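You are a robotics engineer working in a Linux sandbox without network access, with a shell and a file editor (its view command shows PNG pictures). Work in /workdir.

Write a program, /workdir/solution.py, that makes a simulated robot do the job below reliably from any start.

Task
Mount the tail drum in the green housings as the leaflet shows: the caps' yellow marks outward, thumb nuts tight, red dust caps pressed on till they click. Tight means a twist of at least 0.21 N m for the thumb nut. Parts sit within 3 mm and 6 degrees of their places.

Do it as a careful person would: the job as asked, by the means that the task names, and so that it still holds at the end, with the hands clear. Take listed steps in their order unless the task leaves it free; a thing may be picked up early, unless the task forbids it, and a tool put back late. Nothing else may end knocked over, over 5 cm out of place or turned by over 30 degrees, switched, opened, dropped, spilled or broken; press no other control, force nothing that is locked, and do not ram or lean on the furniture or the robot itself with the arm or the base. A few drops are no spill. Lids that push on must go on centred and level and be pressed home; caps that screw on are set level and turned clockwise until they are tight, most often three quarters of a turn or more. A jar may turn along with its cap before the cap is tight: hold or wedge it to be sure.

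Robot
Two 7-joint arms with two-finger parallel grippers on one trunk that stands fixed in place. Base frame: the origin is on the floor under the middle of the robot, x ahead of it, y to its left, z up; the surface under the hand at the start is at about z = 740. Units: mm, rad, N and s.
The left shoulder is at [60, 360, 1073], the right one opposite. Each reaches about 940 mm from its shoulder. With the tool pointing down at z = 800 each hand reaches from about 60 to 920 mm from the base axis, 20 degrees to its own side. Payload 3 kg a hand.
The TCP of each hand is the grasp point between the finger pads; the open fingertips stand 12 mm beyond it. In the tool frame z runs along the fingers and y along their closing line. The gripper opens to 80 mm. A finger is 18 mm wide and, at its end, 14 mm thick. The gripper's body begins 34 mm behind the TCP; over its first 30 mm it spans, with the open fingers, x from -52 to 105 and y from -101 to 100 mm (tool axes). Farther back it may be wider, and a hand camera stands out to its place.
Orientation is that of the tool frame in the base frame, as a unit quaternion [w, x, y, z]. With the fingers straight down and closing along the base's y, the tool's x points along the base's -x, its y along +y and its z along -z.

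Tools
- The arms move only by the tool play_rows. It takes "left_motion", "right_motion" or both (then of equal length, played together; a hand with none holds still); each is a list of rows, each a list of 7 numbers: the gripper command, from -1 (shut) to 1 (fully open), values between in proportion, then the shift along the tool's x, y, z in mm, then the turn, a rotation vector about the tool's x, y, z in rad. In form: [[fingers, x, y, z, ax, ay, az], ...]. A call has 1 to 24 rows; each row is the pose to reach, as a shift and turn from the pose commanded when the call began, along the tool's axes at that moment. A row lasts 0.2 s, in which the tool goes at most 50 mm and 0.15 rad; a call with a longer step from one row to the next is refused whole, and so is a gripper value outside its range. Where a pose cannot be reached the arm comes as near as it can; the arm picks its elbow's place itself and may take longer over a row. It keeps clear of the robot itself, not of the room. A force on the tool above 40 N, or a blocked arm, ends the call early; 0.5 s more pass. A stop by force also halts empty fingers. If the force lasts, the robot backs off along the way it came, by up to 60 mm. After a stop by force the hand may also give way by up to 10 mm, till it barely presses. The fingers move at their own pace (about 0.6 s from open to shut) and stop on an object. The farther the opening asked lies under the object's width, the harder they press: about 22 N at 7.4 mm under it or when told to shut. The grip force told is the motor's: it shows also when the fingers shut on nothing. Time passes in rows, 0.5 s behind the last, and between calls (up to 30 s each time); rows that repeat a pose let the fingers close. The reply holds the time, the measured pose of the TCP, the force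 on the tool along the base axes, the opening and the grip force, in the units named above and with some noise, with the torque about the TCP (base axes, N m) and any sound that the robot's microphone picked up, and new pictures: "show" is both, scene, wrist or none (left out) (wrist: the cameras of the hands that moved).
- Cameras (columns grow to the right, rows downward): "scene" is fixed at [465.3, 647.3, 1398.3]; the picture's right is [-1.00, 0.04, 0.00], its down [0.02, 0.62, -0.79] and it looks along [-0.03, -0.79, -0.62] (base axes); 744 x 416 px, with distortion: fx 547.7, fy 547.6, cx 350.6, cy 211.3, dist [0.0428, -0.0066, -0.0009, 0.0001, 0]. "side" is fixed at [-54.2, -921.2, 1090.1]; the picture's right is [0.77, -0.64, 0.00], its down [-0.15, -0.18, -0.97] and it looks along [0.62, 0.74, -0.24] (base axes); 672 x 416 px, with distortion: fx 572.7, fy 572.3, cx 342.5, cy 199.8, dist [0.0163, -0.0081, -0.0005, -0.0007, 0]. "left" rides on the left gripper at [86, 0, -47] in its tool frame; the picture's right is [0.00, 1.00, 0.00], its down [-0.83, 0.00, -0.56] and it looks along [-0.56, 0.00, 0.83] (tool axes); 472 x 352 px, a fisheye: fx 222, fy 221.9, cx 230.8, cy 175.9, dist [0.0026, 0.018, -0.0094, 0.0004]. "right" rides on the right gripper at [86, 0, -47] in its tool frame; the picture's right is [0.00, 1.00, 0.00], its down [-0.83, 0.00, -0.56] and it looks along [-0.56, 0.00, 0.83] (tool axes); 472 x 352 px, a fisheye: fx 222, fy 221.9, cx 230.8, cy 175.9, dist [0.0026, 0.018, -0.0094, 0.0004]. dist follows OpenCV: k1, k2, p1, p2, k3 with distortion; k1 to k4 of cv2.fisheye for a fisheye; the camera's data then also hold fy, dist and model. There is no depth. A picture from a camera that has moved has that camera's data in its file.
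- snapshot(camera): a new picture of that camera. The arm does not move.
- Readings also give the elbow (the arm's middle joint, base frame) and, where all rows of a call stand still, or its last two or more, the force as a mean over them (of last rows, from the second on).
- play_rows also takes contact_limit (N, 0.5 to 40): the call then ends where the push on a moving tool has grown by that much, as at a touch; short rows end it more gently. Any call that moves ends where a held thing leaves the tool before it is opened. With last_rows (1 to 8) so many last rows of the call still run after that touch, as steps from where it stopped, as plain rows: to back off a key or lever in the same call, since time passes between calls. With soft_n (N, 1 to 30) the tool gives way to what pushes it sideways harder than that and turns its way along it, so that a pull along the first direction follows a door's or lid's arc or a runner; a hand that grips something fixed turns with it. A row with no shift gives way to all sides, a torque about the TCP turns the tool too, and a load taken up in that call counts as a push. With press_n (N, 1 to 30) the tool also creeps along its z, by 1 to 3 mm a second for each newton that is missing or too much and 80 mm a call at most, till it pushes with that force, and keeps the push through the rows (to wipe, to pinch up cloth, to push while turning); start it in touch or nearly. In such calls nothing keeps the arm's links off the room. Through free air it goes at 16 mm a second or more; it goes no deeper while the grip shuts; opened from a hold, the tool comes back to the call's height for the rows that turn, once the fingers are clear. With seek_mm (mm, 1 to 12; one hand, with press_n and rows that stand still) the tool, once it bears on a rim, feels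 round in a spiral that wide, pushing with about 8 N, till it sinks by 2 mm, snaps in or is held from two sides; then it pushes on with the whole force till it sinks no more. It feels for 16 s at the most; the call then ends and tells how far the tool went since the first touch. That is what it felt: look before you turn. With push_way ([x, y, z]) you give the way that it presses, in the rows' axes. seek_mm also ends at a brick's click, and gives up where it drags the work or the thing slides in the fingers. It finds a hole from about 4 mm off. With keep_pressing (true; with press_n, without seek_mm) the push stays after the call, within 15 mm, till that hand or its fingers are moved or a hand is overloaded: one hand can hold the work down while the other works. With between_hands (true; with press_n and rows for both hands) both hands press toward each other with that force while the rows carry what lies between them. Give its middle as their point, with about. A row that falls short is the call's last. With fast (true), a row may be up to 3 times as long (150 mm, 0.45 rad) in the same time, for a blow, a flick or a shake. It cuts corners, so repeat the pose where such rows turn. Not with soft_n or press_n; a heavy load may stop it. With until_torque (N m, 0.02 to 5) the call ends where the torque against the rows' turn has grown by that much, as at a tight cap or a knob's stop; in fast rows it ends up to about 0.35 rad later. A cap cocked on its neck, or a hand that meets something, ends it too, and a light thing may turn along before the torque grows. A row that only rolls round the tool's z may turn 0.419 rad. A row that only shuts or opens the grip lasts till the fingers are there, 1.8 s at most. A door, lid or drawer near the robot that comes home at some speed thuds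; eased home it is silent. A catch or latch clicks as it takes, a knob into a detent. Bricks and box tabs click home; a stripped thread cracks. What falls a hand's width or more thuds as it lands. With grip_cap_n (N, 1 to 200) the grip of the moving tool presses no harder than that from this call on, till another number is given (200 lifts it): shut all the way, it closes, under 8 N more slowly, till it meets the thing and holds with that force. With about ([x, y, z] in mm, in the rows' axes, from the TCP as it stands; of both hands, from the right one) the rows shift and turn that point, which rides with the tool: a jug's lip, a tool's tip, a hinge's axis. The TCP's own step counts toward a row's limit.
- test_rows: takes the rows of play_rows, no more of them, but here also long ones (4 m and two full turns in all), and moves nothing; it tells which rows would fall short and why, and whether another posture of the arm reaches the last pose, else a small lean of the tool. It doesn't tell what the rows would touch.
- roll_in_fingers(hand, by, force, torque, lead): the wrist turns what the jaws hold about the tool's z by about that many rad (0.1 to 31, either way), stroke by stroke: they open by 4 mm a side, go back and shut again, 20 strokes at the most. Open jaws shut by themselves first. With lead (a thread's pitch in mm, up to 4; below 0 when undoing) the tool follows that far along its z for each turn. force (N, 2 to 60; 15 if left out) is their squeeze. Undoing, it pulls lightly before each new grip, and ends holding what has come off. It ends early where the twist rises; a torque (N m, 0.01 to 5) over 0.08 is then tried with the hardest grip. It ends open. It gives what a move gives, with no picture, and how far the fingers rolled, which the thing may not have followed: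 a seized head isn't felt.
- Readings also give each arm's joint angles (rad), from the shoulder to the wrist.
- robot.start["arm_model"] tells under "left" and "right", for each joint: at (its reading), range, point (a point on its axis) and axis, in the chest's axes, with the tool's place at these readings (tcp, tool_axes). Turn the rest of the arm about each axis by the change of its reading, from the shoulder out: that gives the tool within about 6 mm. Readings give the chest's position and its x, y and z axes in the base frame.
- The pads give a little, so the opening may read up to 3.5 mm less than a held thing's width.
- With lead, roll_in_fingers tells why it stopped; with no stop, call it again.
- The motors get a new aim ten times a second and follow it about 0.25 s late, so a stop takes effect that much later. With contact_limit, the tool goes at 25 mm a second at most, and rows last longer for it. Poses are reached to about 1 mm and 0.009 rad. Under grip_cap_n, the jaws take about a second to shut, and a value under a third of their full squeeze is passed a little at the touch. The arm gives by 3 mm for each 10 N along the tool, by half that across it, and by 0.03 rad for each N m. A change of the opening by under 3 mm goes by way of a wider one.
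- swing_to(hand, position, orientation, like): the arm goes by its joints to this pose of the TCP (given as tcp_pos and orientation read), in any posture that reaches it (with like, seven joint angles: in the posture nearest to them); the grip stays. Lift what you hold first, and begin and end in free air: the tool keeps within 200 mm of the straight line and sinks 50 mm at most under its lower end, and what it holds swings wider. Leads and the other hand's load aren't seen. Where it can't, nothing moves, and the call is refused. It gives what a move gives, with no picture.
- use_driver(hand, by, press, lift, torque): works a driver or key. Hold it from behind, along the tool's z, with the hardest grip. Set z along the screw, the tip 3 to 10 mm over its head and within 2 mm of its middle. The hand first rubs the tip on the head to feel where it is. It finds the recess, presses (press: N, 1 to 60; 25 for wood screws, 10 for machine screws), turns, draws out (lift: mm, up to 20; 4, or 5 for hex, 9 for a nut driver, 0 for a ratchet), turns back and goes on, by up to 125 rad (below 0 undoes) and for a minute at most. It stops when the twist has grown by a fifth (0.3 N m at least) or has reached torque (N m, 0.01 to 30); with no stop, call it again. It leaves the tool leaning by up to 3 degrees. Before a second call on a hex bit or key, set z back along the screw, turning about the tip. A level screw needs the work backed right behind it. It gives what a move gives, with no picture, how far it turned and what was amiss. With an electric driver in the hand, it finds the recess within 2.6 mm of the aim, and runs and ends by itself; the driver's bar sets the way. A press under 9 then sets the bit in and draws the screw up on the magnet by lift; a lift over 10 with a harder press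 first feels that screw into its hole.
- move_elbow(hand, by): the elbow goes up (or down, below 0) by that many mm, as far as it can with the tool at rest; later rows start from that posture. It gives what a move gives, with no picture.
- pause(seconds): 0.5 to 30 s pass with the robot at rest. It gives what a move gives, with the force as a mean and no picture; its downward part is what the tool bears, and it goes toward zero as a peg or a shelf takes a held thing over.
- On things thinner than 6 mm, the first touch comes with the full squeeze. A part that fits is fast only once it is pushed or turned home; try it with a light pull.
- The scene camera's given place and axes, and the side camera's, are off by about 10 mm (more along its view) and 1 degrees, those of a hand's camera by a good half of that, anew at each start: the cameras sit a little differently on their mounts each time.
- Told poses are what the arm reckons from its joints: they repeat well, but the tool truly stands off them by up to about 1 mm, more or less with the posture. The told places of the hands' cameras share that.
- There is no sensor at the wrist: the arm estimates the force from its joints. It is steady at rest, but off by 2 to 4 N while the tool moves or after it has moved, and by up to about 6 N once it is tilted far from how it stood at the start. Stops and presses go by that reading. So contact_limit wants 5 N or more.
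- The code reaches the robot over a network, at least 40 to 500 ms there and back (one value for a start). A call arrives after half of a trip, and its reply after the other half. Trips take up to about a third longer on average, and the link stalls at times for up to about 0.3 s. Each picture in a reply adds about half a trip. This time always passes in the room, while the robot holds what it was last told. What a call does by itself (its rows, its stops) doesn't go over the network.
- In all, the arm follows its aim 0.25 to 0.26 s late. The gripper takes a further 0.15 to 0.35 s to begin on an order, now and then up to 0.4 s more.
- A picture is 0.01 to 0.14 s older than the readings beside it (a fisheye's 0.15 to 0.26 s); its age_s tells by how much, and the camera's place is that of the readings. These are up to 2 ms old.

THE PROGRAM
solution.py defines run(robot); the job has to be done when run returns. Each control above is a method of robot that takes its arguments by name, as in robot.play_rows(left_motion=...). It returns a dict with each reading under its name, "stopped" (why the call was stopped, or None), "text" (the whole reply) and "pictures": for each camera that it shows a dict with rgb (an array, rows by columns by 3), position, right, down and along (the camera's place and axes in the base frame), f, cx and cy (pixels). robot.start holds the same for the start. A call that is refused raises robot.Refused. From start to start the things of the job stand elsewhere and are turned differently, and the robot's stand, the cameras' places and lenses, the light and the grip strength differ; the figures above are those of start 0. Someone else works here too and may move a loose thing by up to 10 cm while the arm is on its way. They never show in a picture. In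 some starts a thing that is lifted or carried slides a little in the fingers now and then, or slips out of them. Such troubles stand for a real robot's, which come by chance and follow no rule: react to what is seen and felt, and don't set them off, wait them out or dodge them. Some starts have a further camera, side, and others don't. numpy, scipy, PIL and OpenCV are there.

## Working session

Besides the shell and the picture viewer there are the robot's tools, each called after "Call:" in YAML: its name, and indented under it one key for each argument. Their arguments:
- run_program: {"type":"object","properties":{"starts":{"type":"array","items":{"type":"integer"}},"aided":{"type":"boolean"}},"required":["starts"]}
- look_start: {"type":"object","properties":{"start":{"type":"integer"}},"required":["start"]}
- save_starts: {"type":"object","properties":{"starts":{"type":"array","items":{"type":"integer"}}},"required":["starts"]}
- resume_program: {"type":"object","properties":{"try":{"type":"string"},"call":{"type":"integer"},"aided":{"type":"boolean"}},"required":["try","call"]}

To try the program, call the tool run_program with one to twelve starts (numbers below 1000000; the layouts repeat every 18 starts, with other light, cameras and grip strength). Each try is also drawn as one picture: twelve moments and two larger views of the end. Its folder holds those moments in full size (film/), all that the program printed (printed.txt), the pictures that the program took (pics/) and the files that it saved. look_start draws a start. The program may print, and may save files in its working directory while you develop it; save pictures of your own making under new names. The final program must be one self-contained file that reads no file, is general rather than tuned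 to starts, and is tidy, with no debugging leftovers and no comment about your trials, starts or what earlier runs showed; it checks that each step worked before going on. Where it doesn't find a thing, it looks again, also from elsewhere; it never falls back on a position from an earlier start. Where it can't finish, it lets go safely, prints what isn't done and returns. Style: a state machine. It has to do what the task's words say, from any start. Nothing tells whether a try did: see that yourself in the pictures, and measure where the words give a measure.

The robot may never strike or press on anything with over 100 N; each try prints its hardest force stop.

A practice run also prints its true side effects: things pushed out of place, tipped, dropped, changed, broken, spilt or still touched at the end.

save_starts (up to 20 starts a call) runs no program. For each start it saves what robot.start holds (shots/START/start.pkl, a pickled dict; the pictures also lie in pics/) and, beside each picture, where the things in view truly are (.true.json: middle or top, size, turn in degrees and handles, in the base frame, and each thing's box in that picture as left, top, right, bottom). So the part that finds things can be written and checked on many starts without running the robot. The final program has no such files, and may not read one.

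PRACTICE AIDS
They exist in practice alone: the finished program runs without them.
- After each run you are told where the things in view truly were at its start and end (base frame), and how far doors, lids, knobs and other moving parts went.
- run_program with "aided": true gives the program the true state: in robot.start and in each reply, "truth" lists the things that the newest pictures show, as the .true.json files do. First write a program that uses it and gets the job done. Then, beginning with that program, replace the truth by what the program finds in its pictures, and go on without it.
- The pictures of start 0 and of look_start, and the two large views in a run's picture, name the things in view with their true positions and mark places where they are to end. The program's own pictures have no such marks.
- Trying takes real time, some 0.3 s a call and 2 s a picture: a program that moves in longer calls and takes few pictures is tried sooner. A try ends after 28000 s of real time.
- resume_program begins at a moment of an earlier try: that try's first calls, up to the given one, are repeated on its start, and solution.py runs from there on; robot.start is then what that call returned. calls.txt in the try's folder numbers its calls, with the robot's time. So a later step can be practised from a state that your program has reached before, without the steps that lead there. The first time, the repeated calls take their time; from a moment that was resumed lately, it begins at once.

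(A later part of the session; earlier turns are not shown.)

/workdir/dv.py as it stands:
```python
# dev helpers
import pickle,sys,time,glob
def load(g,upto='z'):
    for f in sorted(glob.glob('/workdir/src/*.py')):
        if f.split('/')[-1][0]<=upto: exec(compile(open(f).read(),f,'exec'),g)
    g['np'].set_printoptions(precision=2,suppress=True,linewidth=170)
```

```bash
cd /workdir; cat src/h_hands.py src/i_drum.py
```

```text
# ---------------------------------------------------------------- taking things and putting them down

HOVER = 70.0                # how far back from a grasp the hand looks at it
GOOD_SIGHT = 0.3            # the merit of a part that is surely seen
AWKWARD = 4.5


class Hands:
    """Both arms at the bench: they look round, take parts and carry them over to each other."""

    def __init__(self, robot):
        self.link = Link(robot)
        self.arms = [Arm(self.link, side) for side in HANDS]
        self.bench = None

    def other(self, arm):
        return self.arms[arm is self.arms[0]]

    def look_from(self, poses):
        """Takes both arms to these poses, or as near as they reach, and gives their views."""
        return self.link.play({arm: arm.route(arm.nearest(pose), CRUISE - 40) for arm, pose in zip(self.arms, poses)}, True)

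    def locate_base(self):
        views = []
        for x, y in ((480, 230), (620, 330), (380, 160)):
            views += self.look_from([Pose([x, arm.sign * y, BENCH + 280], down(0, 10 * DEG)) for arm in self.arms])
            base = find_base(views)
            if base:
                return base.pose
        raise Trouble("the base with the green housings is not in sight")

    def calibrate(self, base):
        """Finds how each camera sits on its hand, from looks at the wood on either side of the base."""
        stops = ((50, 18, 50, -45), (50, 0, -50, 45), (-20, 15, -35, -60), (-20, 0, 35, 60),
                 (-95, 18, -65, 0), (-95, 0, 65, 0), (-165, 15, 0, 65), (-165, 0, 0, -65))
        pending = list(self.arms)
        for ahead, aside in ((-110, 240), (-20, 270)):
            centres = [np.array([*(base.p[:2] + [ahead, arm.sign * aside]), BENCH + 135]) for arm in self.arms]
            views = [self.look_from([Pose(centre + [dx, arm.sign * dy, 0], down(arm.sign * yaw * DEG, pitch * DEG))
                                     for arm, centre in zip(self.arms, centres)]) for yaw, pitch, dx, dy in stops]
            for arm, own, centre in zip(self.arms, zip(*views), centres):
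                error = mount_error(own, centre) if arm in pending else None
                if error:
                    arm.camera_error = error
                    pending.remove(arm)
            if not pending:
                return
        raise Trouble("the hand cameras could not be calibrated")

    def look_round(self, arms, wanted, round_number=0):
        """Looks over the bench from above, each round from other places, and finds the base and these parts."""
        views, shift = [], (0, 45, -45)[round_number % 3]
        for ahead, sideways in ((-130, 115), (60, 115), (60, -115), (-130, -115)):
            poses = {arm: Pose([*(self.bench.base.p[:2] + [ahead + shift, 235 * arm.sign + sideways]), BENCH + 260],
                               down(0, 15 * DEG)) for arm in arms}
            if len(arms) == 1:
                self.make_way(arms[0], poses[arms[0]].p)
            views += self.link.play({arm: arm.route(arm.nearest(pose)) for arm, pose in poses.items()}, True)
        base = find_base(views)
        if base and base.support > 0.3:
            self.bench.base = base.pose
        self.bench.take_stock(views, wanted)

    def make_way(self, arm, spot):
        """Takes the other arm out of the way of work at this spot."""
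        other = self.other(arm)
        if other.held:
            wanted = other.sign * spot[1] + 240 - other.sign * other.pose.p[1]
            if wanted > 10:
                other.move(other.pose.shifted(other.sign * wanted * EY), step=30)
        elif norm(other.pose.p - other.home.p) > 20:
            other.travel(other.home)

    def sight(self, arm, part, view):
        """Renews the part's pose from a close view, seeking round about if it has been moved."""
        seen = appraise(part.kind, part.pose, [view])
        if seen.merit < GOOD_SIGHT:
            spot = part.pose.p * [1, 1, 0] + (BENCH + 190) * EZ
            yaw = heading(spot - arm.shoulder)
            views = [arm.travel(arm.nearest(Pose(spot + 40 * side * level(yaw + np.pi / 2), down(yaw, 10 * DEG))), look=True)
                     for side in (-1, 1)]
            seen = self.bench.find_again(part, views + [view])
        if seen is None:
            self.bench.loose.remove(part)
            raise Trouble(f"a {part.kind} is not where it was")
        part.pose, part.merit = seen.pose, seen.merit

    def pick(self, grasp):
        """Takes the part and lifts it; False if it has to be tried in another way."""
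        arm, part, expected = grasp.arm, grasp.part, grasp.part.pose
        self.make_way(arm, grasp.tool.p)
        arm.set_opening(grasp.opening)
        first = arm.travel(grasp.tool @ Pose(-HOVER * EZ), look=True)
        self.bench.remember([first])
        self.sight(arm, part, first)
        change = part.pose @ expected.inv
        if arm.look() is not first or norm(part.pose.p - expected.p) > 8 or norm(rotvec_of(change.R)) > 12 * DEG:
            return False
        tool = change @ grasp.tool
        arm.move(tool @ Pose(-(HOVER - 25) * EZ))
        second = arm.feel(tool, look=True)
        spread = [1.5, 1.5, 1.5, 0.5, 0.5, 0.01 if part.round else 2]
        lying = fit(part.shape, part.pose, [first, second], spread).pose
        if fit(part.shape, lying, [second], spread, reaches=(2, 1.5)).support > 0.25:
            if norm(arm.pose.p - tool.p) < 3.5:
                arm.fingers(0)
                if abs(arm.width - grasp.width + 1) < 3:
                    self.bench.loose.remove(part)
                    arm.take_up(Part(part.kind, between_pads(second.tool.inv @ lying)))
                    arm.move(arm.pose.shifted(30 * EZ), step=10)
                    return True
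                arm.fingers(grasp.opening)
            part.failed.append(tool)
        arm.move(tool @ Pose(-HOVER * EZ), step=20)
        return False

    def take(self, kind, arms, to_mount=True, parts=None):
        """Has one of these arms take a loose part of this kind unless it holds one, and gives that arm."""
        for arm in arms:
            if arm.held and arm.held.kind == kind:
                return arm
        for _ in range(8):
            choice = [part for part in self.bench.lying(kind) if parts is None or part in parts]
            grasps = self.bench.grasps(choice, arms, to_mount)
            if not grasps:
                break
            if self.pick(grasps[0]):
                return grasps[0].arm
        raise Trouble(f"no {kind} could be taken")

    def put_down(self, arm, taker):
        """Sets what the arm holds on bare bench where the taker reaches it well."""
        kind, pose = arm.held.kind, arm.pose
        upright = abs((pose @ arm.held.pose).axis[2]) > 0.7
        spots = self.bench.free_spots(SHAFT_END if kind == "drum" else max(SIZES[kind]), [arm, taker], taker.sign * EY)
        for _ in range(4):
            tool = min((self.resting_tool(arm, spots[0], upright, yaw) for yaw in np.arange(0, 360, 30) * DEG),
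                       key=lambda tool: self.bench.awkwardness(arm, tool, min(80.0, round(arm.width + 12))))
            self.make_way(arm, tool.p)
            view = arm.travel(tool.shifted(HOVER * EZ), look=True)
            held = arm.check_hold(view)
            if plan_view([view], spots[0] + SIZES[kind][0] * np.pad(FAN, ((0, 0), (0, 1))), ["wood"]).mean() > 0.5:
                lowest = (tool @ held)(arm.held.shape.cloud)[:, 2].min()
                tool = tool.shifted((BENCH - lowest - 0.3) * EZ)
                arm.move(tool.shifted(12 * EZ), step=20)
                arm.feel(tool)
                self.bench.loose.append(Part(kind, arm.pose @ held))
                arm.let_go()
                arm.move(arm.pose @ Pose(-HOVER * EZ), step=15)
                return
            spots = spots[np.linalg.norm(spots - spots[0], axis=1) > 50]
        raise Trouble(f"there is no room to set the {kind} down")

    @staticmethod
    def resting_tool(arm, spot, upright, yaw):
        """The tool's pose, turned by this yaw, in which what it holds rests level on the spot."""
        axis = arm.pose.R @ arm.held.pose.axis
        flat = np.sign(axis[2]) * EZ if upright else unit(axis * [1, 1, 0])
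        R = turn(yaw * EZ) @ turn_between(axis, flat) @ arm.pose.R
        below = (Pose(R=R) @ arm.held.pose)(arm.held.shape.cloud)[:, 2].min()
        return Pose(spot - R @ arm.held.pose.p * [1, 1, 0] - below * EZ, R)

    def bring_near(self, part, taker, gone=()):
        """Moves a part to a free place if the taker cannot take it well where it lies."""
        mounting = [grasp.cost for grasp in self.bench.grasps([part], [taker], gone=gone)]
        anyhow = [grasp.cost for grasp in self.bench.grasps([part], self.arms, to_mount=False)]
        if anyhow and min(mounting, default=np.inf) > max(AWKWARD, min(anyhow) + 2):
            self.put_down(self.take(part.kind, self.arms, to_mount=False, parts=[part]), taker)

    def fetch(self, kind, arms):
        """Has one of these arms take a part of this kind, which is first moved if none lies well for them."""
        parts = self.bench.lying(kind)
        if not any(arm.held for arm in arms) and all(grasp.cost > AWKWARD for grasp in self.bench.grasps(parts, arms)):
            for grasp in self.bench.grasps(parts, self.arms, to_mount=False)[:1]:
                self.bring_near(grasp.part, arms[0])
        return self.take(kind, arms)


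def between_pads(pose):
    """A part's pose in the tool's axes once the pads have centred and squared it."""
    square = max(pose.R.T, key=lambda axis: abs(axis[1]))
    if abs(pose.axis[1]) < 0.5 and abs(square[1]) < 0.98:
        spin = turn_between(pose.axis, unit(pose.axis * [1, 0, 1]))
    else:
        spin = turn_between(square, np.sign(square[1]) * EY)
    return Pose(pose.p * [1, 0, 1], spin @ pose.R)


# ---------------------------------------------------------------- building the drum in the air

NEAR, FAR = -1, 1           # the ends of the shaft, as seen from the robot
SHAFT_END, DRUM_END, FINGER_SIDE = SIZES["shaft"][1], SIZES["drum"][1], 9.0
BEARINGS_APART = 133.0      # between their inner faces, so that they pass the housings' lips
CHAMFER_CONTRAST = 0.07


class Stack:
    """The drum, held level in one hand, while the other hand feeds parts onto its axis from the opposite side."""

    def __init__(self, hands, holder):
        self.hands, self.holder, self.feeder = hands, holder, hands.other(holder)
        self.shaft = None               # where the shaft's middle is along the axis
        self.rings = {}                 # the same for each ring, by its kind and end
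        self.mismatch = np.zeros(3)     # from where the holder reckons the drum to where the feeder does

    def station(self, swing=0.0):
        """The holder's pose between the arms."""
        sign = self.holder.sign
        return Pose([max(510, self.hands.bench.base.p[0] - 110), 0, BENCH + 245], down(sign * swing, 0, -sign * np.pi / 2))

    def present(self, swing=0.0):
        """Brings the drum to the station and gives its pose."""
        holder, place = self.holder, self.station(swing)
        if norm(holder.pose.p - place.p) > 5 or norm(rotvec_of(holder.pose.R @ place.R.T)) > 0.05:
            holder.travel(place, place.p[2] - 10, look=True, step=30)
        return self.drum_pose(holder.look())

    def drum_pose(self, view):
        """The drum's pose in the holder's view, with its axis toward the far end."""
        def forward(held):
            return view.tool @ Pose.along(held.p, held.axis * np.sign(-held.axis[0]))
        return forward(self.holder.check_hold(view, self.pieces(forward(self.holder.held.pose), "drum")))

    def pieces(self, drum, but=None):
        """The shapes and poses of the drum and of all that is on it."""
        offsets = [("drum", 0.0), ("shaft", self.shaft)] + [(kind, at) for (kind, _), at in self.rings.items()]
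        return [(SHAPES[kind], drum @ Pose(at * EZ)) for kind, at in offsets if at is not None and kind != but]

    def measure_shaft(self):
        """Where the shaft's middle is, from where its near chamfer begins in the holder's picture, or None."""
        view = self.holder.look()
        drum = self.drum_pose(view)
        covered = max([DRUM_END] + [SIZES[kind][1] - at for (kind, end), at in self.rings.items() if end == NEAR])
        out = np.arange(covered + 2.5, 92, 0.25)
        facing = heading(drum.inv(view.pose.p))
        arc = np.array([8 * level(facing + angle) for angle in np.linspace(-50, 50, 21) * DEG])
        strip = sample(view.opponent, view.project(drum(arc - out[:, None, None] * EZ)))
        change = np.linalg.norm(strip[3:] - strip[:-3], axis=-1).mean(1) / (strip[1:-2, :, 0].mean(1) + 40)
        peaks = (change == ndimage.maximum_filter1d(change, 7)) & (change > CHAMFER_CONTRAST)
        return SHAFT_END - 2 - out[1:-2][peaks.argmax()] if peaks.any() else None

    def shaft_stayed(self, end):
        """Whether the shaft is where it was before the work at this end; if not, notes how far it may be."""
        before, now = self.shaft, self.measure_shaft()
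        covered = end == NEAR and ("spacer", NEAR) in self.rings
        if now is not None and (abs(now - before) < 1.2 or (end * (now - before) < 0 and not covered)):
            self.shaft = now
        else:
            self.shaft = before - end * 40
        return abs(self.shaft - before) < 2

    def feeding_pose(self, held, drum, at):
        """The feeder's pose that has the held part on the axis, this far from the drum's middle."""
        entry = -np.sign(at) * drum.axis
        R = down(heading(drum.axis), 0, self.holder.sign * np.pi / 2)
        lead = R @ held.axis
        lead *= np.sign(held.axis[2] if abs(held.axis[2]) > 0.7 else lead @ entry)
        R = turn_between(lead, entry) @ R
        return Pose(drum(at * EZ) - R @ held.p, R)

    def aside(self, drum):
        """The level direction from the axis toward the feeder."""
        return self.holder.sign * unit(np.cross(drum.axis, EZ))

    def meet(self, held, end):
        """Brings first the feeder and then the drum to the station; gives the drum's pose for the feeder."""
        swing = (np.pi / 2 - FLAT_PITCH) / 2 * (abs(held.axis[2]) > 0.7)
        place = self.station(swing)
        gate = self.feeding_pose(held, Pose.along(place.p + self.feeder.sign * 170 * EY, -place.R[:, 0]), 60 * end)
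        if norm(self.feeder.pose.p - gate.p) > 220 or norm(rotvec_of(self.feeder.pose.R @ gate.R.T)) > 0.3:
            self.feeder.travel(gate, gate.p[2] - 10)
        return self.present(swing).shifted(self.mismatch)

    def come_in(self, ready, drum, end):
        """Takes the feeder from beside the drum to a pose just beyond an end."""
        corner = ready.shifted(55 * self.aside(drum) + 6 * end * drum.axis)
        self.feeder.play(between(self.feeder.pose, corner, 30) + between(corner, ready, 15) + [ready])
        self.feeder.move(ready)

    def withdraw(self, drum, end, length=10):
        """Takes the feeder off along the axis and then aside."""
        clear = self.feeder.pose.shifted(end * length * drum.axis)
        self.feeder.play(between(self.feeder.pose, clear, 12) + between(clear, clear.shifted(80 * self.aside(drum)), 30))

    def aim(self, end, mouth):
        """Lines the held part up with the axis as the feeder's own camera sees it; gives the axis and the hold."""
        feeder, half = self.feeder, SIZES[self.feeder.held.kind][1]
        drum = self.meet(feeder.held.pose, end)
        R = self.feeding_pose(feeder.held.pose, drum, end).R
        beside = drum(mouth * EZ) + 55 * self.aside(drum) + 30 * feeder.held.upright * end * drum.axis
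        views = [feeder.move(Pose(beside + rise * EZ, R), step=30, look=True) for rise in (38, -38)]
        holds = [feeder.check_hold(view) for view in views]
        held = Pose((holds[0].p + holds[1].p) / 2 if norm(holds[0].p - holds[1].p) < 1 else holds[1].p, holds[1].R)
        holder = [(hand_shape(self.holder.width), self.holder.pose)]
        seen = fit(SHAPES["drum"], drum, views, [2.5, 2.5, 2.5, 0.3, 0.3, 0.01], drum.R, self.pieces(drum, "drum") + holder)
        if seen.support < 0.3:
            raise Trouble("the drum is not seen in the other hand")
        self.mismatch, axis = self.mismatch + seen.pose.p - drum.p, seen.pose
        if self.shaft is not None:
            along = Pose(self.shaft * EZ)
            axis = fit(SHAPES["shaft"], axis @ along, views, [0.7, 0.7, 0.7, 0.1, 0.1, 0.01], axis.R,
                       self.pieces(axis, "shaft") + holder, reaches=(3, 2, 1.5, 1.5)).pose @ along.inv
        self.come_in(self.feeding_pose(held, axis, mouth + end * (half + 5)), axis, end)
        return axis, held

    def insert_shaft(self):
        """Feeds the shaft into the drum as far as the fingers allow, and lets it go."""
        feeder = self.feeder
        axis, held = self.aim(NEAR, -DRUM_END)
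        feeder.feel(self.feeding_pose(held, axis, -(DRUM_END + FINGER_SIDE + 5)), 10)
        reached = axis.inv((feeder.pose @ held).p)[2]
        if reached < -SHAFT_END:
            self.withdraw(axis, NEAR, 50)
            raise Trouble("the shaft did not enter the drum")
        self.shaft = reached
        feeder.let_go()
        self.withdraw(axis, NEAR)

    def centre_shaft(self):
        for _ in range(5):
            if abs(self.shaft) < 2.5:
                return
            self.push_shaft()
        raise Trouble("the shaft cannot be centred in the drum")

    def push_shaft(self):
        """Pushes the shaft's longer end in with the side of a finger."""
        end, finger = np.sign(self.shaft), Pose.along([0, self.feeder.width / 2 + 9, 2], EX)
        drum = self.meet(finger, end)
        rest = 2.0 * end * (("bearing", end) in self.rings)
        self.come_in(self.feeding_pose(finger, drum, self.shaft + end * (SHAFT_END + FINGER_SIDE + 8)), drum, end)
        self.feeder.feel(self.feeding_pose(finger, drum, rest + end * (SHAFT_END + FINGER_SIDE)), 20)
        self.withdraw(drum, end)
        self.shaft = self.measure_shaft()
        if self.shaft is None:
            self.shaft = -40.0 * end
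        if ("bearing", end) in self.rings:
            self.rings["bearing", end] = self.shaft + end * (SHAFT_END - SIZES["bearing"][1])

    def thread(self, end):
        """Threads the ring that the feeder holds onto this end; a short try first shows that it passes."""
        feeder, kind = self.feeder, self.feeder.held.kind
        half, tip = SIZES[kind][1], self.shaft + end * SHAFT_END
        axis, held = self.aim(end, tip)
        ready = feeder.pose
        feeder.move(self.feeding_pose(held, axis, tip + end * (half - 6)), step=2, contact_limit=TOUCH)
        feeder.move(ready.shifted(end * 4 * axis.axis), step=8)
        if not self.shaft_stayed(end):
            self.withdraw(axis, end, 5)
            raise Trouble(f"the {kind} pushed the shaft along")
        if kind == "spacer":
            at = end * (DRUM_END + half + 0.5)
        else:
            at = self.rings.get(("bearing", -end), self.shaft - end * (BEARINGS_APART / 2 + half)) + end * (BEARINGS_APART + 2 * half)
        feeder.feel(self.feeding_pose(held, axis, at), 10)
        self.rings[kind, end] = axis.inv((feeder.pose @ held).p)[2]
        feeder.let_go()
        self.withdraw(axis, end)
        if (kind, end) != ("bearing", NEAR):
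            self.shaft_stayed(end)
```

```bash
cd /workdir; cat src/j_mount.py src/k_job.py; cat hook.py dev.py br.py
```

```text
# ---------------------------------------------------------------- work on the base

ALONG_AXIS = Pose.along((0, 0, 0), EY).R
SEAT_Y = {"drum": 0.0, "shaft": 0.0, "spacer": 51.0, "bearing": 71.0, "disc": GROOVE_Y}
QUARTERS = np.arange(4) * np.pi / 2
NUT_PITCH, NUT_GRIP = 1.25, 13.0    # per turn; the TCP's height over a nut that is being turned
THREAD_START = 7.7                  # a nut's height over its seat when it first meets the thread
TIGHT = 0.21                        # N m


@dataclass(frozen=True)
class Seat:
    """A part's place on the base; side is 1 for the left housing, stud is 1 for the far stud."""
    kind: str
    side: int = 0
    stud: int = 0

    def __str__(self):
        return " ".join(filter(None, [("", "left", "right")[self.side], ("", "far", "near")[self.stud], self.kind]))

    @property
    def pose(self):
        """In the base's axes."""
        if self.kind == "cap":
            return Pose([0, self.side * HOUSING_Y, 0], turn((self.side < 0) * np.pi * EZ))
        if self.kind == "nut":
            return Pose([self.stud * STUD_X, self.side * HOUSING_Y, FLANGE + SIZES["nut"][1]])
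        if self.kind == "dust cap":
            return Pose([0, self.side * HOUSING_Y, NIPPLE_TOP - 2.3])
        return Pose([0, self.side * SEAT_Y[self.kind], 0], ALONG_AXIS)


class Site:
    """One arm's work at one place on the base, guided by the base as that arm's camera sees it."""

    def __init__(self, hands, arm, place, yaws):
        self.bench, self.arm, self.place = hands.bench, arm, place
        self.views, self.held = [], arm.held and arm.held.pose
        self.bench.level_base()
        tools = [Pose(self.target.p + 30 * EZ, self.bench.base.R @ down(yaw)) for yaw in yaws]
        self.R = min(tools, key=lambda tool: self.bench.strain(arm, tool) + self.bench.blindness(tool(hand_points(40.0)))).R
        hands.make_way(arm, self.target.p)

    @property
    def target(self):
        return self.bench.base @ self.place

    def tool(self, height):
        """The tool's pose that has the held part, or else the TCP, this far over the place."""
        target = self.target.shifted(height * EZ)
        if not self.arm.held:
            return Pose(target.p, self.R)
        if self.arm.held.kind == "cap":
            return target @ self.held.inv
        axis = self.R @ self.held.axis
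        R = turn_between(axis * np.sign(axis @ target.axis), target.axis) @ self.R
        return Pose(target.p - R @ self.held.p, R)

    def look_at(self, height, carried=lambda view: []):
        """Goes to this height over the place, and renews the base's pose and the held part's."""
        arm, bench, goal = self.arm, self.bench, self.tool(height)
        near = norm((arm.pose.p - goal.p)[:2]) < 20 and norm(rotvec_of(arm.pose.R @ goal.R.T)) < 0.2
        view = arm.move(goal, step=20, look=True) if near else arm.travel(goal, look=True, step=35)
        if arm.held:
            self.held = arm.check_hold(view, carried(view))
        view.screens += carried(view)
        self.views = self.views[-1:] + [view]
        for views, reaches in ((self.views, (5, 4, 3, 2, 1.5, 1.5)), ([view], (14, 11, 8, 6, 4, 3, 2, 1.5))):
            seen = fit(BASE, bench.base, views, [reaches[0] / 2] * 2 + [1.5, 0.3, 0.3, reaches[0] / 8],
                       screens=bench.on_seats(), reaches=reaches)
            if seen.support > 0.42:
                bench.base, self.views = seen.pose, views
                return
        raise Trouble("the base is not seen where it was")

    def line_up(self, height):
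        """Settles exactly over the place at this height."""
        for _ in range(3):
            goal = self.tool(height)
            if norm((self.arm.pose.p - goal.p)[:2]) < 0.3:
                break
            self.arm.move(goal, step=10)

    def height(self):
        """How far the held part is over its place."""
        return ((self.arm.pose @ self.held).p - self.target.p)[2]

    def lower(self, enough, force=10.0, deepest=-3.0):
        """Lowers the held part until it bears, and feels round for the way in if that is too high."""
        arm = self.arm
        arm.feel(self.tool(deepest), force)
        if self.height() > enough:
            arm.play([arm.pose] * 2, press_n=force, seek_mm=3)
        if self.height() > enough:
            stuck = self.height()
            self.leave()
            raise Trouble(f"the {arm.held.kind} stopped {stuck:.0f} mm over its seat")

    def leave(self):
        self.arm.move(self.arm.pose.shifted(60 * EZ), step=15)

    def find(self, seat, spread, shift=(0, 0, 0)):
        """How far a part is off its seat in the latest view, along the base's axes; None if it is not there."""
        base = self.bench.base
        seen = fit(SHAPES[seat.kind], base @ seat.pose.shifted(shift), self.views[-1:], spread, base.R,
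                   self.bench.on_seats(but=seat) + [(BASE, base)])
        return base.inv(seen.pose.p) - seat.pose.p if seen.support > 0.45 else None

    def confirm(self, seat, height, spread, within=2.5):
        """Looks whether a part sits on its seat, and notes it as mounted."""
        for extra in (0, 25):
            self.look_at(height + extra)
            off = self.find(seat, spread)
            if off is not None and norm(off) < within:
                self.bench.mounted.add(seat)
                return
        raise Trouble(f"the {seat} is not seen on its seat")


def seat_drum(hands, stack):
    """Lowers the drum with its bearings into the housings."""
    arm = stack.holder
    stack.feeder.travel(stack.feeder.home, arm.pose.p[2] - 10)
    between_lips = (stack.rings["bearing", NEAR] + stack.rings["bearing", FAR]) / 2
    site = Site(hands, arm, Seat("drum").pose.shifted(arm.sign * between_lips * EY), [-arm.sign * np.pi / 2])
    arm.travel(site.tool(150), arm.pose.p[2], step=30)
    for height in (80, 28):
        site.look_at(height, lambda view: stack.pieces(stack.drum_pose(view), "drum"))
    site.line_up(25)
    site.lower(2.5)
    arm.let_go()
    site.leave()
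    hands.bench.mounted |= {Seat("shaft")} | {Seat(kind, side) for kind in RINGS for side in (-1, 1)}


def confirm_drum(hands, arm):
    site = Site(hands, arm, Seat("drum").pose, [-arm.sign * np.pi / 2])
    site.confirm(Seat("drum"), 70, [0.5, 3, 2, 1, 0.01, 1], within=6)


def push_bearing(hands, arm, side):
    """Pushes a bearing, and the shaft's end with it, in against the housing's lip to clear the groove."""
    seat = Seat("bearing", side)
    site = Site(hands, arm, Pose([0, side * (SHAFT_END + FINGER_SIDE), 7.5]), [-side * np.pi / 2, side * np.pi / 2][:1 + (arm.sign != side)])
    arm.set_opening(0)
    site.look_at(55)
    for force in (12, 16, 20):
        outward = side * hands.bench.base.R[:, 1]
        beside = 14 * outward
        arm.move(site.tool(30).shifted(beside), step=15)
        arm.feel(site.tool(0).shifted(beside))
        arm.feel(site.tool(0).shifted(-2 * outward), force)
        arm.move(arm.pose.shifted(5 * outward))
        site.look_at(55)
        off = site.find(seat, [0.3, 3, 0.3, 0.3, 0.3, 0.3], shift=side * EY)
        if off is not None and side * off[1] < 1.2:
            return
    raise Trouble(f"the {seat} does not go in against its lip")


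def mount_disc(hands, arm, seat):
    """Sets the disc into its groove until the fingers meet the bearing, and lets it settle."""
    site = Site(hands, arm, seat.pose, [0, np.pi])
    for height in (85, 48):
        site.look_at(height)
    site.line_up(46)
    site.lower(10, TOUCH, deepest=2)
    arm.let_go(2.5)
    site.leave()
    site.confirm(seat, 70, [1, 1, 3, 2, 0.01, 2])


def mount_cap(hands, arm, seat):
    """Lowers the cap over both studs, its yellow marks outward."""
    site = Site(hands, arm, seat.pose, [0, np.pi])
    for height in (85, STUD_TOP + 7):
        site.look_at(height)
    site.line_up(STUD_TOP + 4)
    site.lower(2.5)
    arm.let_go(3)
    site.leave()
    site.confirm(seat, 90, [1, 1, 2, 2, 2, 2], within=3)
    if marks_outward(site.target, site.views[-1:]).R[:, 1] @ site.target.R[:, 1] < 0:
        hands.bench.mounted.remove(seat)
        raise Trouble(f"the marks of the {seat} face inward")


def start_nut(hands, arm, seat):
    """Sets the nut on its stud, down to where the thread begins."""
    site = Site(hands, arm, seat.pose, QUARTERS)
    for height in (65, 23):
        site.look_at(height)
    site.line_up(19)
    site.lower(THREAD_START + 3, 8)
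    arm.let_go()
    hands.bench.mounted.add(seat)


def tighten_nut(hands, arm, seat):
    """Runs a nut down and turns it until the wrist feels more than the twist that is asked for."""
    bench = hands.bench
    site = Site(hands, arm, seat.pose, QUARTERS)
    arm.set_opening(42)
    site.look_at(THREAD_START + NUT_GRIP + 12)

    def nut_offset():
        site.views = [arm.look()]
        found = [site.find(seat, [1, 1, 2.5, 1, 1, 0.01], shift=height * EZ) for height in (THREAD_START, 3.5, 0)]
        found = [off for off in found if off is not None]
        if not found:
            bench.mounted.remove(seat)
            raise Trouble(f"the {seat} is not on its stud")
        return np.median(found, 0)

    def roll(by, torque):
        reply = hands.link.call("roll_in_fingers", hand=arm.side, by=float(by), force=15, torque=torque, lead=NUT_PITCH)
        return "torque asked" in (reply["stopped"] or "")

    off, asked = nut_offset(), TIGHT + 0.06
    for _ in range(8):
        arm.feel(Pose(bench.base(seat.pose.p + off) + NUT_GRIP * EZ, down(heading(-arm.pose.R[:, 0]))))
        down_already = off[2] < 1.2
        resists = roll(min(31, 2 * np.pi * max(off[2], 0) / NUT_PITCH + 4), asked)
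        off = nut_offset()
        if resists and off[2] < 2:
            roll(2, 2 * TIGHT)
            site.leave()
            return
        if down_already:
            asked = TIGHT + 0.02
    site.leave()
    raise Trouble(f"the {seat} does not come tight")


def mount_dust_cap(hands, arm, seat):
    """Presses the dust cap onto the nipple until it snaps."""
    site = Site(hands, arm, seat.pose, QUARTERS)
    for height in (60, 20):
        site.look_at(height)
    site.line_up(15)
    hands.link.sounds = ""
    site.lower(4, 12)
    if not hands.link.snapped:
        arm.feel(site.tool(-8), 20)
    if not hands.link.snapped and site.height() > 1:
        site.leave()
        raise Trouble(f"the {seat} did not click")
    arm.let_go()
    site.leave()
    site.confirm(seat, 40, [1, 1, 3, 2, 2, 0.01])


# ---------------------------------------------------------------- the job

SIDES = (1, -1)
NUTS = [Seat("nut", side, stud) for side in SIDES for stud in (-1, 1)]
TRIES_PER_STEP, TRIES_IN_ALL = 4, 20


class State(Enum):
    SURVEY = "finding the base and the parts"
    DRUM = "taking up the drum"
    SHAFT = "putting the shaft through the drum"
    RINGS = "putting on the spacers and bearings"
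    SEAT = "setting the drum into the housings"
    DISCS = "fitting the end discs"
    CAPS = "fitting the caps"
    NUTS = "fitting and tightening the thumb nuts"
    DUST_CAPS = "pressing on the dust caps"
    INSPECT = "the last look at the work"
    RECOVER = "looking round again"
    FINISH = "letting go and clearing the hands"
    END = "nothing"


class Job:
    """The state machine: each state does one piece of work, checks it, and names the next state."""

    def __init__(self, robot):
        self.hands = Hands(robot)
        self.stack = Stack(self.hands, self.hands.arms[0])
        self.tight, self.inspected, self.troubles = set(), False, []
        self.states = {
            State.SURVEY: self.survey, State.DRUM: self.take_drum, State.SHAFT: self.insert_shaft,
            State.RINGS: self.thread_ring, State.SEAT: self.seat_drum, State.DISCS: self.fit_disc,
            State.CAPS: self.fit_cap, State.NUTS: self.fit_nut, State.DUST_CAPS: self.fit_dust_cap,
            State.INSPECT: self.inspect, State.RECOVER: self.recover, State.FINISH: self.finish,
        }

    def run(self):
        state = State.SURVEY
        while state is not State.END:
            try:
                state = self.states[state]() or self.due()
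            except Trouble as trouble:
                print(f"While {state.value}: {trouble}.")
                state = self.after_trouble(state)

    def after_trouble(self, state):
        self.troubles.append((self.due(), self.progress()))
        if state is State.FINISH:
            return State.END
        if self.troubles.count(self.troubles[-1]) > TRIES_PER_STEP or len(self.troubles) > TRIES_IN_ALL:
            return State.FINISH
        return State.RECOVER if self.hands.bench else State.SURVEY

    # ---- what is done and what is left

    def progress(self):
        return len(self.stack.rings) + len(self.tight) + (len(self.hands.bench.mounted) if self.hands.bench else 0)

    def empty_seats(self, kind):
        return [Seat(kind, side) for side in SIDES if Seat(kind, side) not in self.hands.bench.mounted]

    def left_to_do(self):
        """The states whose work is not done, in the leaflet's order."""
        bench, stack = self.hands.bench, self.stack
        if bench is None:
            return [state for state in State if state not in (State.RECOVER, State.FINISH, State.END)]
        loose = Seat("shaft") not in bench.mounted
        open_work = {
            State.DRUM: loose and not stack.holder.held,
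            State.SHAFT: loose and stack.shaft is None,
            State.RINGS: loose and len(stack.rings) < 4,
            State.SEAT: Seat("drum") not in bench.mounted,
            State.DISCS: self.empty_seats("disc"),
            State.CAPS: self.empty_seats("cap"),
            State.NUTS: len(self.tight) < len(NUTS),
            State.DUST_CAPS: self.empty_seats("dust cap"),
            State.INSPECT: not self.inspected,
        }
        return [state for state, is_open in open_work.items() if is_open]

    def due(self):
        return (self.left_to_do() + [State.FINISH])[0]

    def still_loose(self):
        """How many parts of each kind should lie on the bench."""
        used = [seat.kind for seat in self.hands.bench.mounted] + [arm.held.kind for arm in self.hands.arms if arm.held]
        if "shaft" not in used:
            used += [kind for kind, _ in self.stack.rings] + ["shaft"] * (self.stack.shaft is not None)
        return {kind: count - used.count(kind) for kind, count in COUNTS.items()}

    def arms_for(self, seat):
        """The arms that can work at this seat with ease, that of its own side first."""
        arms = sorted(self.hands.arms, key=lambda arm: -arm.sign * seat.side)
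        tool = Pose(self.hands.bench.base(seat.pose.p) + 20 * EZ, DOWN)
        return arms[:1] + [arm for arm in arms[1:] if arm.stretch(tool) < FULL_STRETCH - 35]

    # ---- the states

    def survey(self):
        base = self.hands.locate_base()
        self.hands.calibrate(base)
        self.hands.bench = Bench(base)
        self.hands.look_round(self.hands.arms, COUNTS)

    def take_drum(self):
        hands, stack = self.hands, self.stack
        for kind in ("shaft", *RINGS):
            if len(hands.bench.lying(kind)) < self.still_loose()[kind]:
                raise Trouble(f"a {kind} is not in sight")
            for part in hands.bench.lying(kind):
                hands.bring_near(part, stack.feeder, gone=hands.bench.lying("drum") + hands.bench.lying("shaft"))
        hands.fetch("drum", [stack.holder])
        stack.present()

    def insert_shaft(self):
        self.hands.take("shaft", [self.stack.feeder])
        self.stack.insert_shaft()

    def thread_ring(self):
        stack = self.stack
        kind, end = next(place for place in itertools.product(RINGS, (FAR, NEAR)) if place not in stack.rings)
        stack.centre_shaft()
        self.hands.take(kind, [stack.feeder])
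        stack.thread(end)

    def seat_drum(self):
        if self.stack.holder.held:
            seat_drum(self.hands, self.stack)
        confirm_drum(self.hands, self.stack.holder)

    def fit_disc(self):
        """The first disc then backs its bearing while the second bearing is pushed in."""
        seat = self.empty_seats("disc")[0]
        arms = self.arms_for(seat)
        for arm in [arm for arm in arms if not arm.held][:1]:
            push_bearing(self.hands, arm, seat.side)
        mount_disc(self.hands, self.hands.fetch("disc", arms), seat)

    def fit_cap(self):
        seat = self.empty_seats("cap")[0]
        mount_cap(self.hands, self.hands.fetch("cap", self.arms_for(seat)), seat)

    def fit_nut(self):
        seat = next(seat for seat in NUTS if seat not in self.tight)
        arm = self.arms_for(seat)[0]
        if seat not in self.hands.bench.mounted:
            arm = self.hands.fetch("nut", self.arms_for(seat))
            start_nut(self.hands, arm, seat)
        tighten_nut(self.hands, arm, seat)
        self.tight.add(seat)

    def fit_dust_cap(self):
        seat = self.empty_seats("dust cap")[0]
        mount_dust_cap(self.hands, self.hands.fetch("dust cap", self.arms_for(seat)), seat)

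    def inspect(self):
        """Looks over each housing; what is not on its seat becomes open work again."""
        mounted = self.hands.bench.mounted
        for side in SIDES:
            arm = self.arms_for(Seat("cap", side))[0]
            site = Site(self.hands, arm, Seat("cap", side).pose, [-side * np.pi / 2])
            arm.set_opening(80)
            for seat in [seat for seat in mounted if seat.side == side and seat.kind in ("nut", "dust cap")]:
                mounted.remove(seat)
                self.tight.discard(seat)
                site.confirm(seat, 100, [1, 1, 2, 2, 2, 0.01], within=3)
                self.tight |= {seat} & set(NUTS)
        self.inspected = True

    def recover(self):
        """Lifts the hands clear and looks anew for the base and for the parts that are left."""
        hands, stack = self.hands, self.stack
        for arm in hands.arms:
            arm.rise()
        wanted = self.still_loose()
        if stack.holder.held and stack.holder.held.kind == "drum":
            hands.look_round([stack.feeder], {kind: wanted[kind] for kind in ("shaft", *RINGS)}, len(self.troubles))
        else:
            hands.look_round(hands.arms, wanted, len(self.troubles))

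    def finish(self):
        left = self.left_to_do()
        print("Not done: " + "; ".join(state.value for state in left) + "." if left else "The tail drum is mounted.")
        for arm in reversed(self.hands.arms):
            arm.rise()
            if arm.held:
                self.hands.put_down(arm, arm)
            arm.travel(arm.home)
        return State.END


def run(robot):
    Job(robot).run()
# ---- development hooks
import pickle, time, traceback
np.set_printoptions(precision=2,suppress=True,linewidth=170)
LOG={'views':[],'notes':[],'calls':0}
def pz(p): return (p.p.copy(),p.R.copy())
_look=Arm.look
def look(self):
    new=self.sighting[0] is not self.link.reply
    v=_look(self)
    if new:
        v.n=len(LOG['views'])
        LOG['views'].append(dict(side=self.side,call=LOG['calls'],jpg=cv2.imencode('.png',v.rgb.astype(np.uint8))[1],told=pz(v.told),pose=pz(v.pose),tool=pz(v.tool),width=self.width,focal=v.focal,centre=v.centre,dist=v.dist))
    return v
Arm.look=look
_call=Link.call
def call(self,control,**a):
    r=_call(self,control,**a)
    extra=[l for l in r['text'].split('\n') if l and not l.startswith(('left_','right_','time_s','chest','left joints','right joints','pictures','stops so far'))]
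    if r['stopped'] or extra: print('   [%d t%.0f]'%(LOG['calls'],r['time_s']),control,(r['stopped'] or '').replace('the force on the tool changed by as much as was asked','TOUCH').split(';')[0],[e[:200] for e in extra if not r['stopped'] or r['stopped'] not in e])
    return r
Link.call=call
_fit=fit
def fit(shape,guess,views,*a,**k):
    f=_fit(shape,guess,views,*a,**k)
    name=[n for n,s in SHAPES.items() if s is shape] or ['base' if shape is BASE else '?']
    if LOG.get('on',True): LOG['notes'].append((name[0],[getattr(v,'n',-1) for v in views],pz(guess),pz(f.pose),f.support,f.count))
    return f
def save(): pickle.dump(LOG,open('log.pkl','wb'))
_ch=Arm.check_hold
def check_hold(self,view,screens=()):
    k=self.held.pose; LOG['on']=False; h=_ch(self,view,screens); LOG['on']=True
    r=fit(self.held.shape,view.tool@h,[View.bare(view)],[2.5,1,2.5,.3,3,.5],view.tool.R,screens,reaches=(2,1.5)); f=view.tool.inv@r.pose
    if self.held.kind!='drum' or k is not self.held.pose: print('   hold v%d'%view.n,self.held.kind,'SLID' if k is not self.held.pose else '',k.p,'firm',h.p-k.p,'free',f.p-k.p,'ax',(h.axis*np.sign(h.axis@k.axis)-k.axis)/DEG,'%.2f'%r.support)
    return h
Arm.check_hold=check_hold
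import copy
def bare(v): w=copy.copy(v); w.screens=v.screens[:1]; return w
View.bare=staticmethod(bare)
_pick=Hands.pick
def pick(self,g):
    p=g.part.pose; ok=_pick(self,g); print('pick',g.arm.side,g.part.kind,'cost %.1f'%g.cost,ok,g.part.pose.p,'moved',g.part.pose.p-p.p,'merit %.2f'%g.part.merit,'w',g.arm.width,g.arm.held and g.arm.held.pose.p,'t%.0f'%self.link.reply['time_s']); return ok
Hands.pick=pick
import io,os
class Counting:
    def __init__(s,r): s.r=r; s.n=0
    def __getattr__(s,k):
        v=getattr(s.r,k)
        if k in('start','Refused'): return v
        def f(**a):
            s.n+=1; LOG['calls']=s.n; return v(**a)
        return f
def named():
    d={('g',k):v for k,v in globals().items() if isinstance(v,(type,Shape)) and getattr(v,'__module__','')==Pose.__module__}
    d.update({('s',k):v for k,v in SHAPES.items()}); d.update({('t',k):v for k,v in TRAYS.items()}); d['robot',]=LOG['robot']; return d
View.__getstate__=lambda s:{k:(v.astype(np.uint8) if k=='rgb' else v) for k,v in s.__dict__.items() if k not in('opponent','tints','clear','bare_wood')}
def _ss(s,d): s.__dict__.update(d); s.rgb=s.rgb.astype(np.float32)
View.__setstate__=_ss
def checkpoint(name,obj):
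    ids={id(v):k for k,v in named().items()}
    class P(pickle.Pickler):
        def persistent_id(s,o): return ids.get(id(o)) or (('reply',) if isinstance(o,dict) and 'time_s' in o else None)
    P(open('ck_%d.pkl'%LOG['robot'].n,'wb')).dump(obj)
def restore(path):
    d=named(); d['reply',]=LOG['robot'].start
    class U(pickle.Unpickler):
        def persistent_load(s,k): return d[k]
    LOG['robot'].n=int(path.split('_')[-1][:-4])
    o=U(open(path,'rb')).load()
    H=o[0] if isinstance(o,tuple) else o
    H=getattr(H,'hands',H)
    for a in H.arms: a.sighting=None,None
    return o
_run=globals().get('run')
def run(robot):
    LOG['robot']=Counting(robot)
    try: globals().get('main',_run)(LOG['robot'])
    except Exception: traceback.print_exc(file=__import__('sys').stdout)
    LOG.pop('robot'); save(); print(' '*3000)
# ---- development prints and checkpoints
def wrap_(cls,name,after):
    old=getattr(cls,name)
    def f(self,*a,**k):
        r=old(self,*a,**k); after(self,r,*a,**k); return r
    f.__name__=name; setattr(cls,name,f)
def T_(H): return H.link.reply['time_s']
wrap_(Site,'look_at',lambda s,r,*a,**k: print('   base v%d'%s.views[-1].n,s.bench.base.p,'%.2f'%(heading(s.bench.base.R[:,0])/DEG),'%.2f'%LOG['notes'][-1][4],len(s.views)))
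wrap_(Site,'lower',lambda s,r,*a,**k: print('   lowered',s.arm.held.kind,'%.1f'%s.height()))
wrap_(Site,'find',lambda s,r,seat,*a,**k: print('   find v%d'%s.views[-1].n,seat,r,'%.2f'%LOG['notes'][-1][4]))
wrap_(Stack,'measure_shaft',lambda s,r: print('   shaft',r and round(r,1)))
wrap_(Stack,'aim',lambda s,r,*a: print('   aim mismatch',s.mismatch))
wrap_(Stack,'thread',lambda s,r,*a: print('   rings',{k:round(float(v),1) for k,v in s.rings.items()}))
wrap_(Hands,'put_down',lambda s,r,*a: print('FERRY put down',s.bench.loose[-1].kind,s.bench.loose[-1].pose.p))
wrap_(Hands,'calibrate',lambda s,r,*a: print('calib',[a.camera_error.p for a in s.arms]))
_ts=Bench.take_stock
def take_stock(s,*a):
    LOG['on']=False; _ts(s,*a); LOG['on']=True
    print('stock',s.base.p,' '.join('%s(%d,%d,%d)%.2f'%(p.kind,*p.pose.p,p.merit) for p in s.loose))
Bench.take_stock=take_stock
_fa=Bench.find_again
def find_again(s,p,v):
    LOG['on']=False; r=_fa(s,p,v); LOG['on']=True; print('AGAIN',p.kind,p.pose.p,'->',r and (r.pose.p,r.pose.axis,round(r.merit,2))); return r
Bench.find_again=find_again
def truth_(H): return ' '.join('%s(%d,%d,%d|%d,%s)'%(t['name'].split()[-1],*t['centre'],t['yaw'],t.get('tilt')) for t in H.link.reply.get('truth',[]))
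def job_run(self,state=State.SURVEY):
    while state is not State.END:
        print('STATE',state.name,'t%.0f'%T_(self.hands),'call',LOG['robot'].n)
        if state is not State.SURVEY: checkpoint(state.name,(self.hands,self,state))
        try: state=self.states[state]() or self.due()
        except Trouble as trouble:
            print(f"TROUBLE While {state.value}: {trouble}.",'t%.0f'%T_(self.hands),'call',LOG['robot'].n,'views',len(LOG['views'])); print('   truth',truth_(self.hands))
            state=self.after_trouble(state)
Job.run=job_run
RESUME=None
def main(robot):
    if RESUME:
        H,J,state=restore(RESUME); J.run(state)
    else: Job(robot).run()
import sys,glob,re
for d in sorted(glob.glob('/workdir/runs/'+sys.argv[1]+'*'),key=lambda d:(d.split('/')[-1][:3],int(d.split('start')[-1]))):
    L=[l.rstrip() for l in open(d+'/printed.txt') if l.strip()]
    st=[l for l in L if l.startswith('STATE')]
    print('==',d.split('/')[-1],st[-1] if st else '', 'picks',sum(l.startswith('pick') for l in L),'failed',sum(l.startswith('pick') and ' False ' in l for l in L))
    for i,l in enumerate(L):
        if re.search(r'^(TROUBLE|While|Not done|The tail|FERRY|AGAIN|Traceback|\w*Error)|SLID|heard: (?!snap)|above|blocked',l): print('  ',l[:int(sys.argv[2]) if len(sys.argv)>2 else 150])
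```

```bash
cd /workdir; ls start0/pics; cat sh.py s1.py; python br.py 017 170 | head -120
```

```text
000_left.json
000_left.png
000_right.json
000_right.png
000_scene.json
000_scene.png
000_side.json
000_side.png
from dv import *; load(globals()); exec(open('/workdir/dv2.py').read())
a=sys.argv
if len(a)==2:
    L,V=loadrun(a[1]); print(' '.join('%d%s%d:%s'%(v.n,v.side[0],v.call,'+'.join(sorted({n[0][:4] for n in L['notes'] if v.n in n[1]}))) for v in V))
else: show(a[1],eval(a[2]),int(a[3]) if len(a)>3 else 3,int(a[4]) if len(a)>4 else 460,float(a[5]) if len(a)>5 else None)
from dv import *; load(globals()); exec(open('/workdir/dv2.py').read())
L,V=loadrun(sys.argv[1]); ims=[]
for i in eval(sys.argv[2]):
    v=V[i]; im=(255*(v.rgb/255)**0.8).astype(np.uint8)[:,:,::-1]; x0,y0,x1,y1=eval(sys.argv[3]); s=float(sys.argv[4])
    im=cv2.resize(im[y0:y1,x0:x1],None,fx=s,fy=s,interpolation=cv2.INTER_CUBIC); cv2.putText(im,f'{i}{v.side[0]} c{v.call}',(3,14),0,0.5,(0,255,255),1); ims.append(im)
mont(ims,'/workdir/v/a.png',int(sys.argv[5]))
== 017_start0 STATE FINISH t552 call 243 picks 6 failed 0
      [105 t266] play_rows  ['heard: thud']
      [129 t315] play_rows  ['heard: thud']
   TROUBLE While fitting the end discs: the left bearing does not go in against its lip. t366 call 155 views 71
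   TROUBLE While fitting the end discs: the left bearing does not go in against its lip. t412 call 177 views 83
   TROUBLE While fitting the end discs: the left bearing does not go in against its lip. t459 call 199 views 95
   TROUBLE While fitting the end discs: the left bearing does not go in against its lip. t505 call 221 views 107
   TROUBLE While fitting the end discs: the left bearing does not go in against its lip. t552 call 243 views 119
   Not done: fitting the end discs; fitting the caps; fitting and tightening the thumb nuts; pressing on the dust caps; the last look at the work.
== 017_start1 STATE FINISH t836 call 359 picks 16 failed 3
   FERRY put down spacer [ 484.06 -262.22  752.54]
      hold v52 spacer SLID [ 0.81 -0.    3.07] firm [ 3.24  0.1  -1.69] free [ 3.29  0.06 -1.71] ax [0.   0.01 0.11] 0.66
   TROUBLE While putting on the spacers and bearings: the right hand did not get to where it was sent. t262 call 121 views 64
   TROUBLE While putting on the spacers and bearings: no bearing could be taken. t272 call 125 views 68
   AGAIN bearing [469.28 310.37 760.03] -> (array([471.23, 290.71, 759.96]), array([-0.97,  0.24,  0.  ]), 0.23)
      hold v88 disc SLID [ 0.31  0.   25.17] firm [ 3.62  0.39 -5.83] free [ 5.3   0.44 -8.18] ax [-0.   -0.   -0.03] 0.82
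   TROUBLE While fitting the end discs: the disc stopped 12 mm over its seat. t400 call 180 views 90
   TROUBLE While fitting the end discs: the disc stopped 11 mm over its seat. t434 call 195 views 100
   TROUBLE While fitting the end discs: the disc stopped 12 mm over its seat. t469 call 210 views 110
   TROUBLE While fitting the end discs: the disc stopped 12 mm over its seat. t510 call 224 views 120
      hold v128 disc SLID [ 3.92  0.39 19.34] firm [-5.26 -1.1   5.62] free [-6.28 -1.16  6.45] ax [0.01 0.   0.02] 0.63
      hold v136 disc SLID [ 1.04  0.   26.01] firm [ 2.68 -0.01 -4.14] free [ 2.97 -0.08 -4.45] ax [-0.01 -0.    0.01] 0.80
   TROUBLE While fitting and tightening the thumb nuts: the left near nut is not on its stud. t707 call 313 views 154
   TROUBLE While fitting and tightening the thumb nuts: the nut stopped 18 mm over its seat. t761 call 332 views 166
      hold v174 nut SLID [-0.3 -0.  10.3] firm [ 1.73  0.08 -1.83] free [ 2.38  0.15 -2.2 ] ax [21.87  0.    4.18] 0.34
      hold v175 nut SLID [1.43 0.08 8.46] firm [-2.62  0.4   6.62] free [-2.81  0.42  6.71] ax [14.87 -0.    8.83] 0.62
   TROUBLE While fitting and tightening the thumb nuts: the nut stopped 16 mm over its seat. t799 call 346 views 176
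   TROUBLE While fitting and tightening the thumb nuts: the right hand did not get to where it was sent. t818 call 353 views 185
   TROUBLE While fitting and tightening the thumb nuts: the right hand did not get to where it was sent. t836 call 359 views 194
   Not done: fitting and tightening the thumb nuts; pressing on the dust caps; the last look at the work.
      hold v194 nut SLID [-1.19  0.47 15.09] firm [-0.65 -0.88 -0.47] free [-1.55 -1.02  0.05] ax [10.47 -0.   11.26] 0.27
   FERRY put down nut [ 654.41 -430.31  749.53]
== 017_start2 STATE FINISH t1063 call 416 picks 53 failed 42
      hold v48 spacer SLID [-0.11 -0.    8.6 ] firm [ 1.94  0.94 -0.69] free [ 1.99  0.96 -0.72] ax [-0.01  0.01 -1.25] 0.65
   AGAIN cap [677.5  282.89 739.97] -> (array([677.37, 283.26, 739.94]), array([-0.,  0.,  1.]), 0.35)
   TROUBLE While fitting and tightening the thumb nuts: no nut could be taken. t756 call 264 views 119
   TROUBLE While fitting and tightening the thumb nuts: no nut could be taken. t833 call 302 views 143
   TROUBLE While fitting and tightening the thumb nuts: no nut could be taken. t910 call 340 views 167
   TROUBLE While fitting and tightening the thumb nuts: no nut could be taken. t987 call 378 views 191
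   TROUBLE While fitting and tightening the thumb nuts: no nut could be taken. t1063 call 416 views 215
   Not done: fitting and tightening the thumb nuts; pressing on the dust caps; the last look at the work.
== 017_start4 STATE FINISH t2013 call 517 picks 54 failed 40
   FERRY put down bearing [ 562.79 -214.38  760.06]
   TROUBLE While fitting and tightening the thumb nuts: the right near nut does not come tight. t1498 call 318 views 128
   TROUBLE While fitting and tightening the thumb nuts: no nut could be taken. t1664 call 365 views 155
   TROUBLE While fitting and tightening the thumb nuts: no nut could be taken. t1751 call 403 views 179
   TROUBLE While fitting and tightening the thumb nuts: no nut could be taken. t1839 call 441 views 203
   TROUBLE While fitting and tightening the thumb nuts: no nut could be taken. t1926 call 479 views 227
   TROUBLE While fitting and tightening the thumb nuts: no nut could be taken. t2013 call 517 views 251
   Not done: fitting and tightening the thumb nuts; pressing on the dust caps; the last look at the work.
== 017_start5 STATE FINISH t139 call 49 picks 2 failed 0
   TROUBLE While taking up the drum: the left hand did not get to where it was sent. t63 call 21 views 29
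   TROUBLE While looking round again: a move was stopped in row 2 (right hand): the force on the tool passed its limit at 40 N (the readings are from after the stop); the co
   TROUBLE While looking round again: a move was stopped in row 5 (right hand): the force on the tool passed its limit at 40 N (the readings are from after the stop) (hand o
   TROUBLE While putting the shaft through the drum: the drum is not seen in the other hand. t112 call 41 views 48
   TROUBLE While putting the shaft through the drum: the drum is not seen in the other hand. t139 call 49 views 59
   Not done: putting the shaft through the drum; putting on the spacers and bearings; setting the drum into the housings; fitting the end discs; fitting the caps; fitting an
      [50 t142] play_rows stopped in row 13 (right hand): the arm was blocked (hand on something outside) ['the right wrist leant on something, up to 37 N']
   TROUBLE While letting go and clearing the hands: a move was stopped in row 13 (right hand): the arm was blocked (hand on something outside); the commanded pose is now the
```

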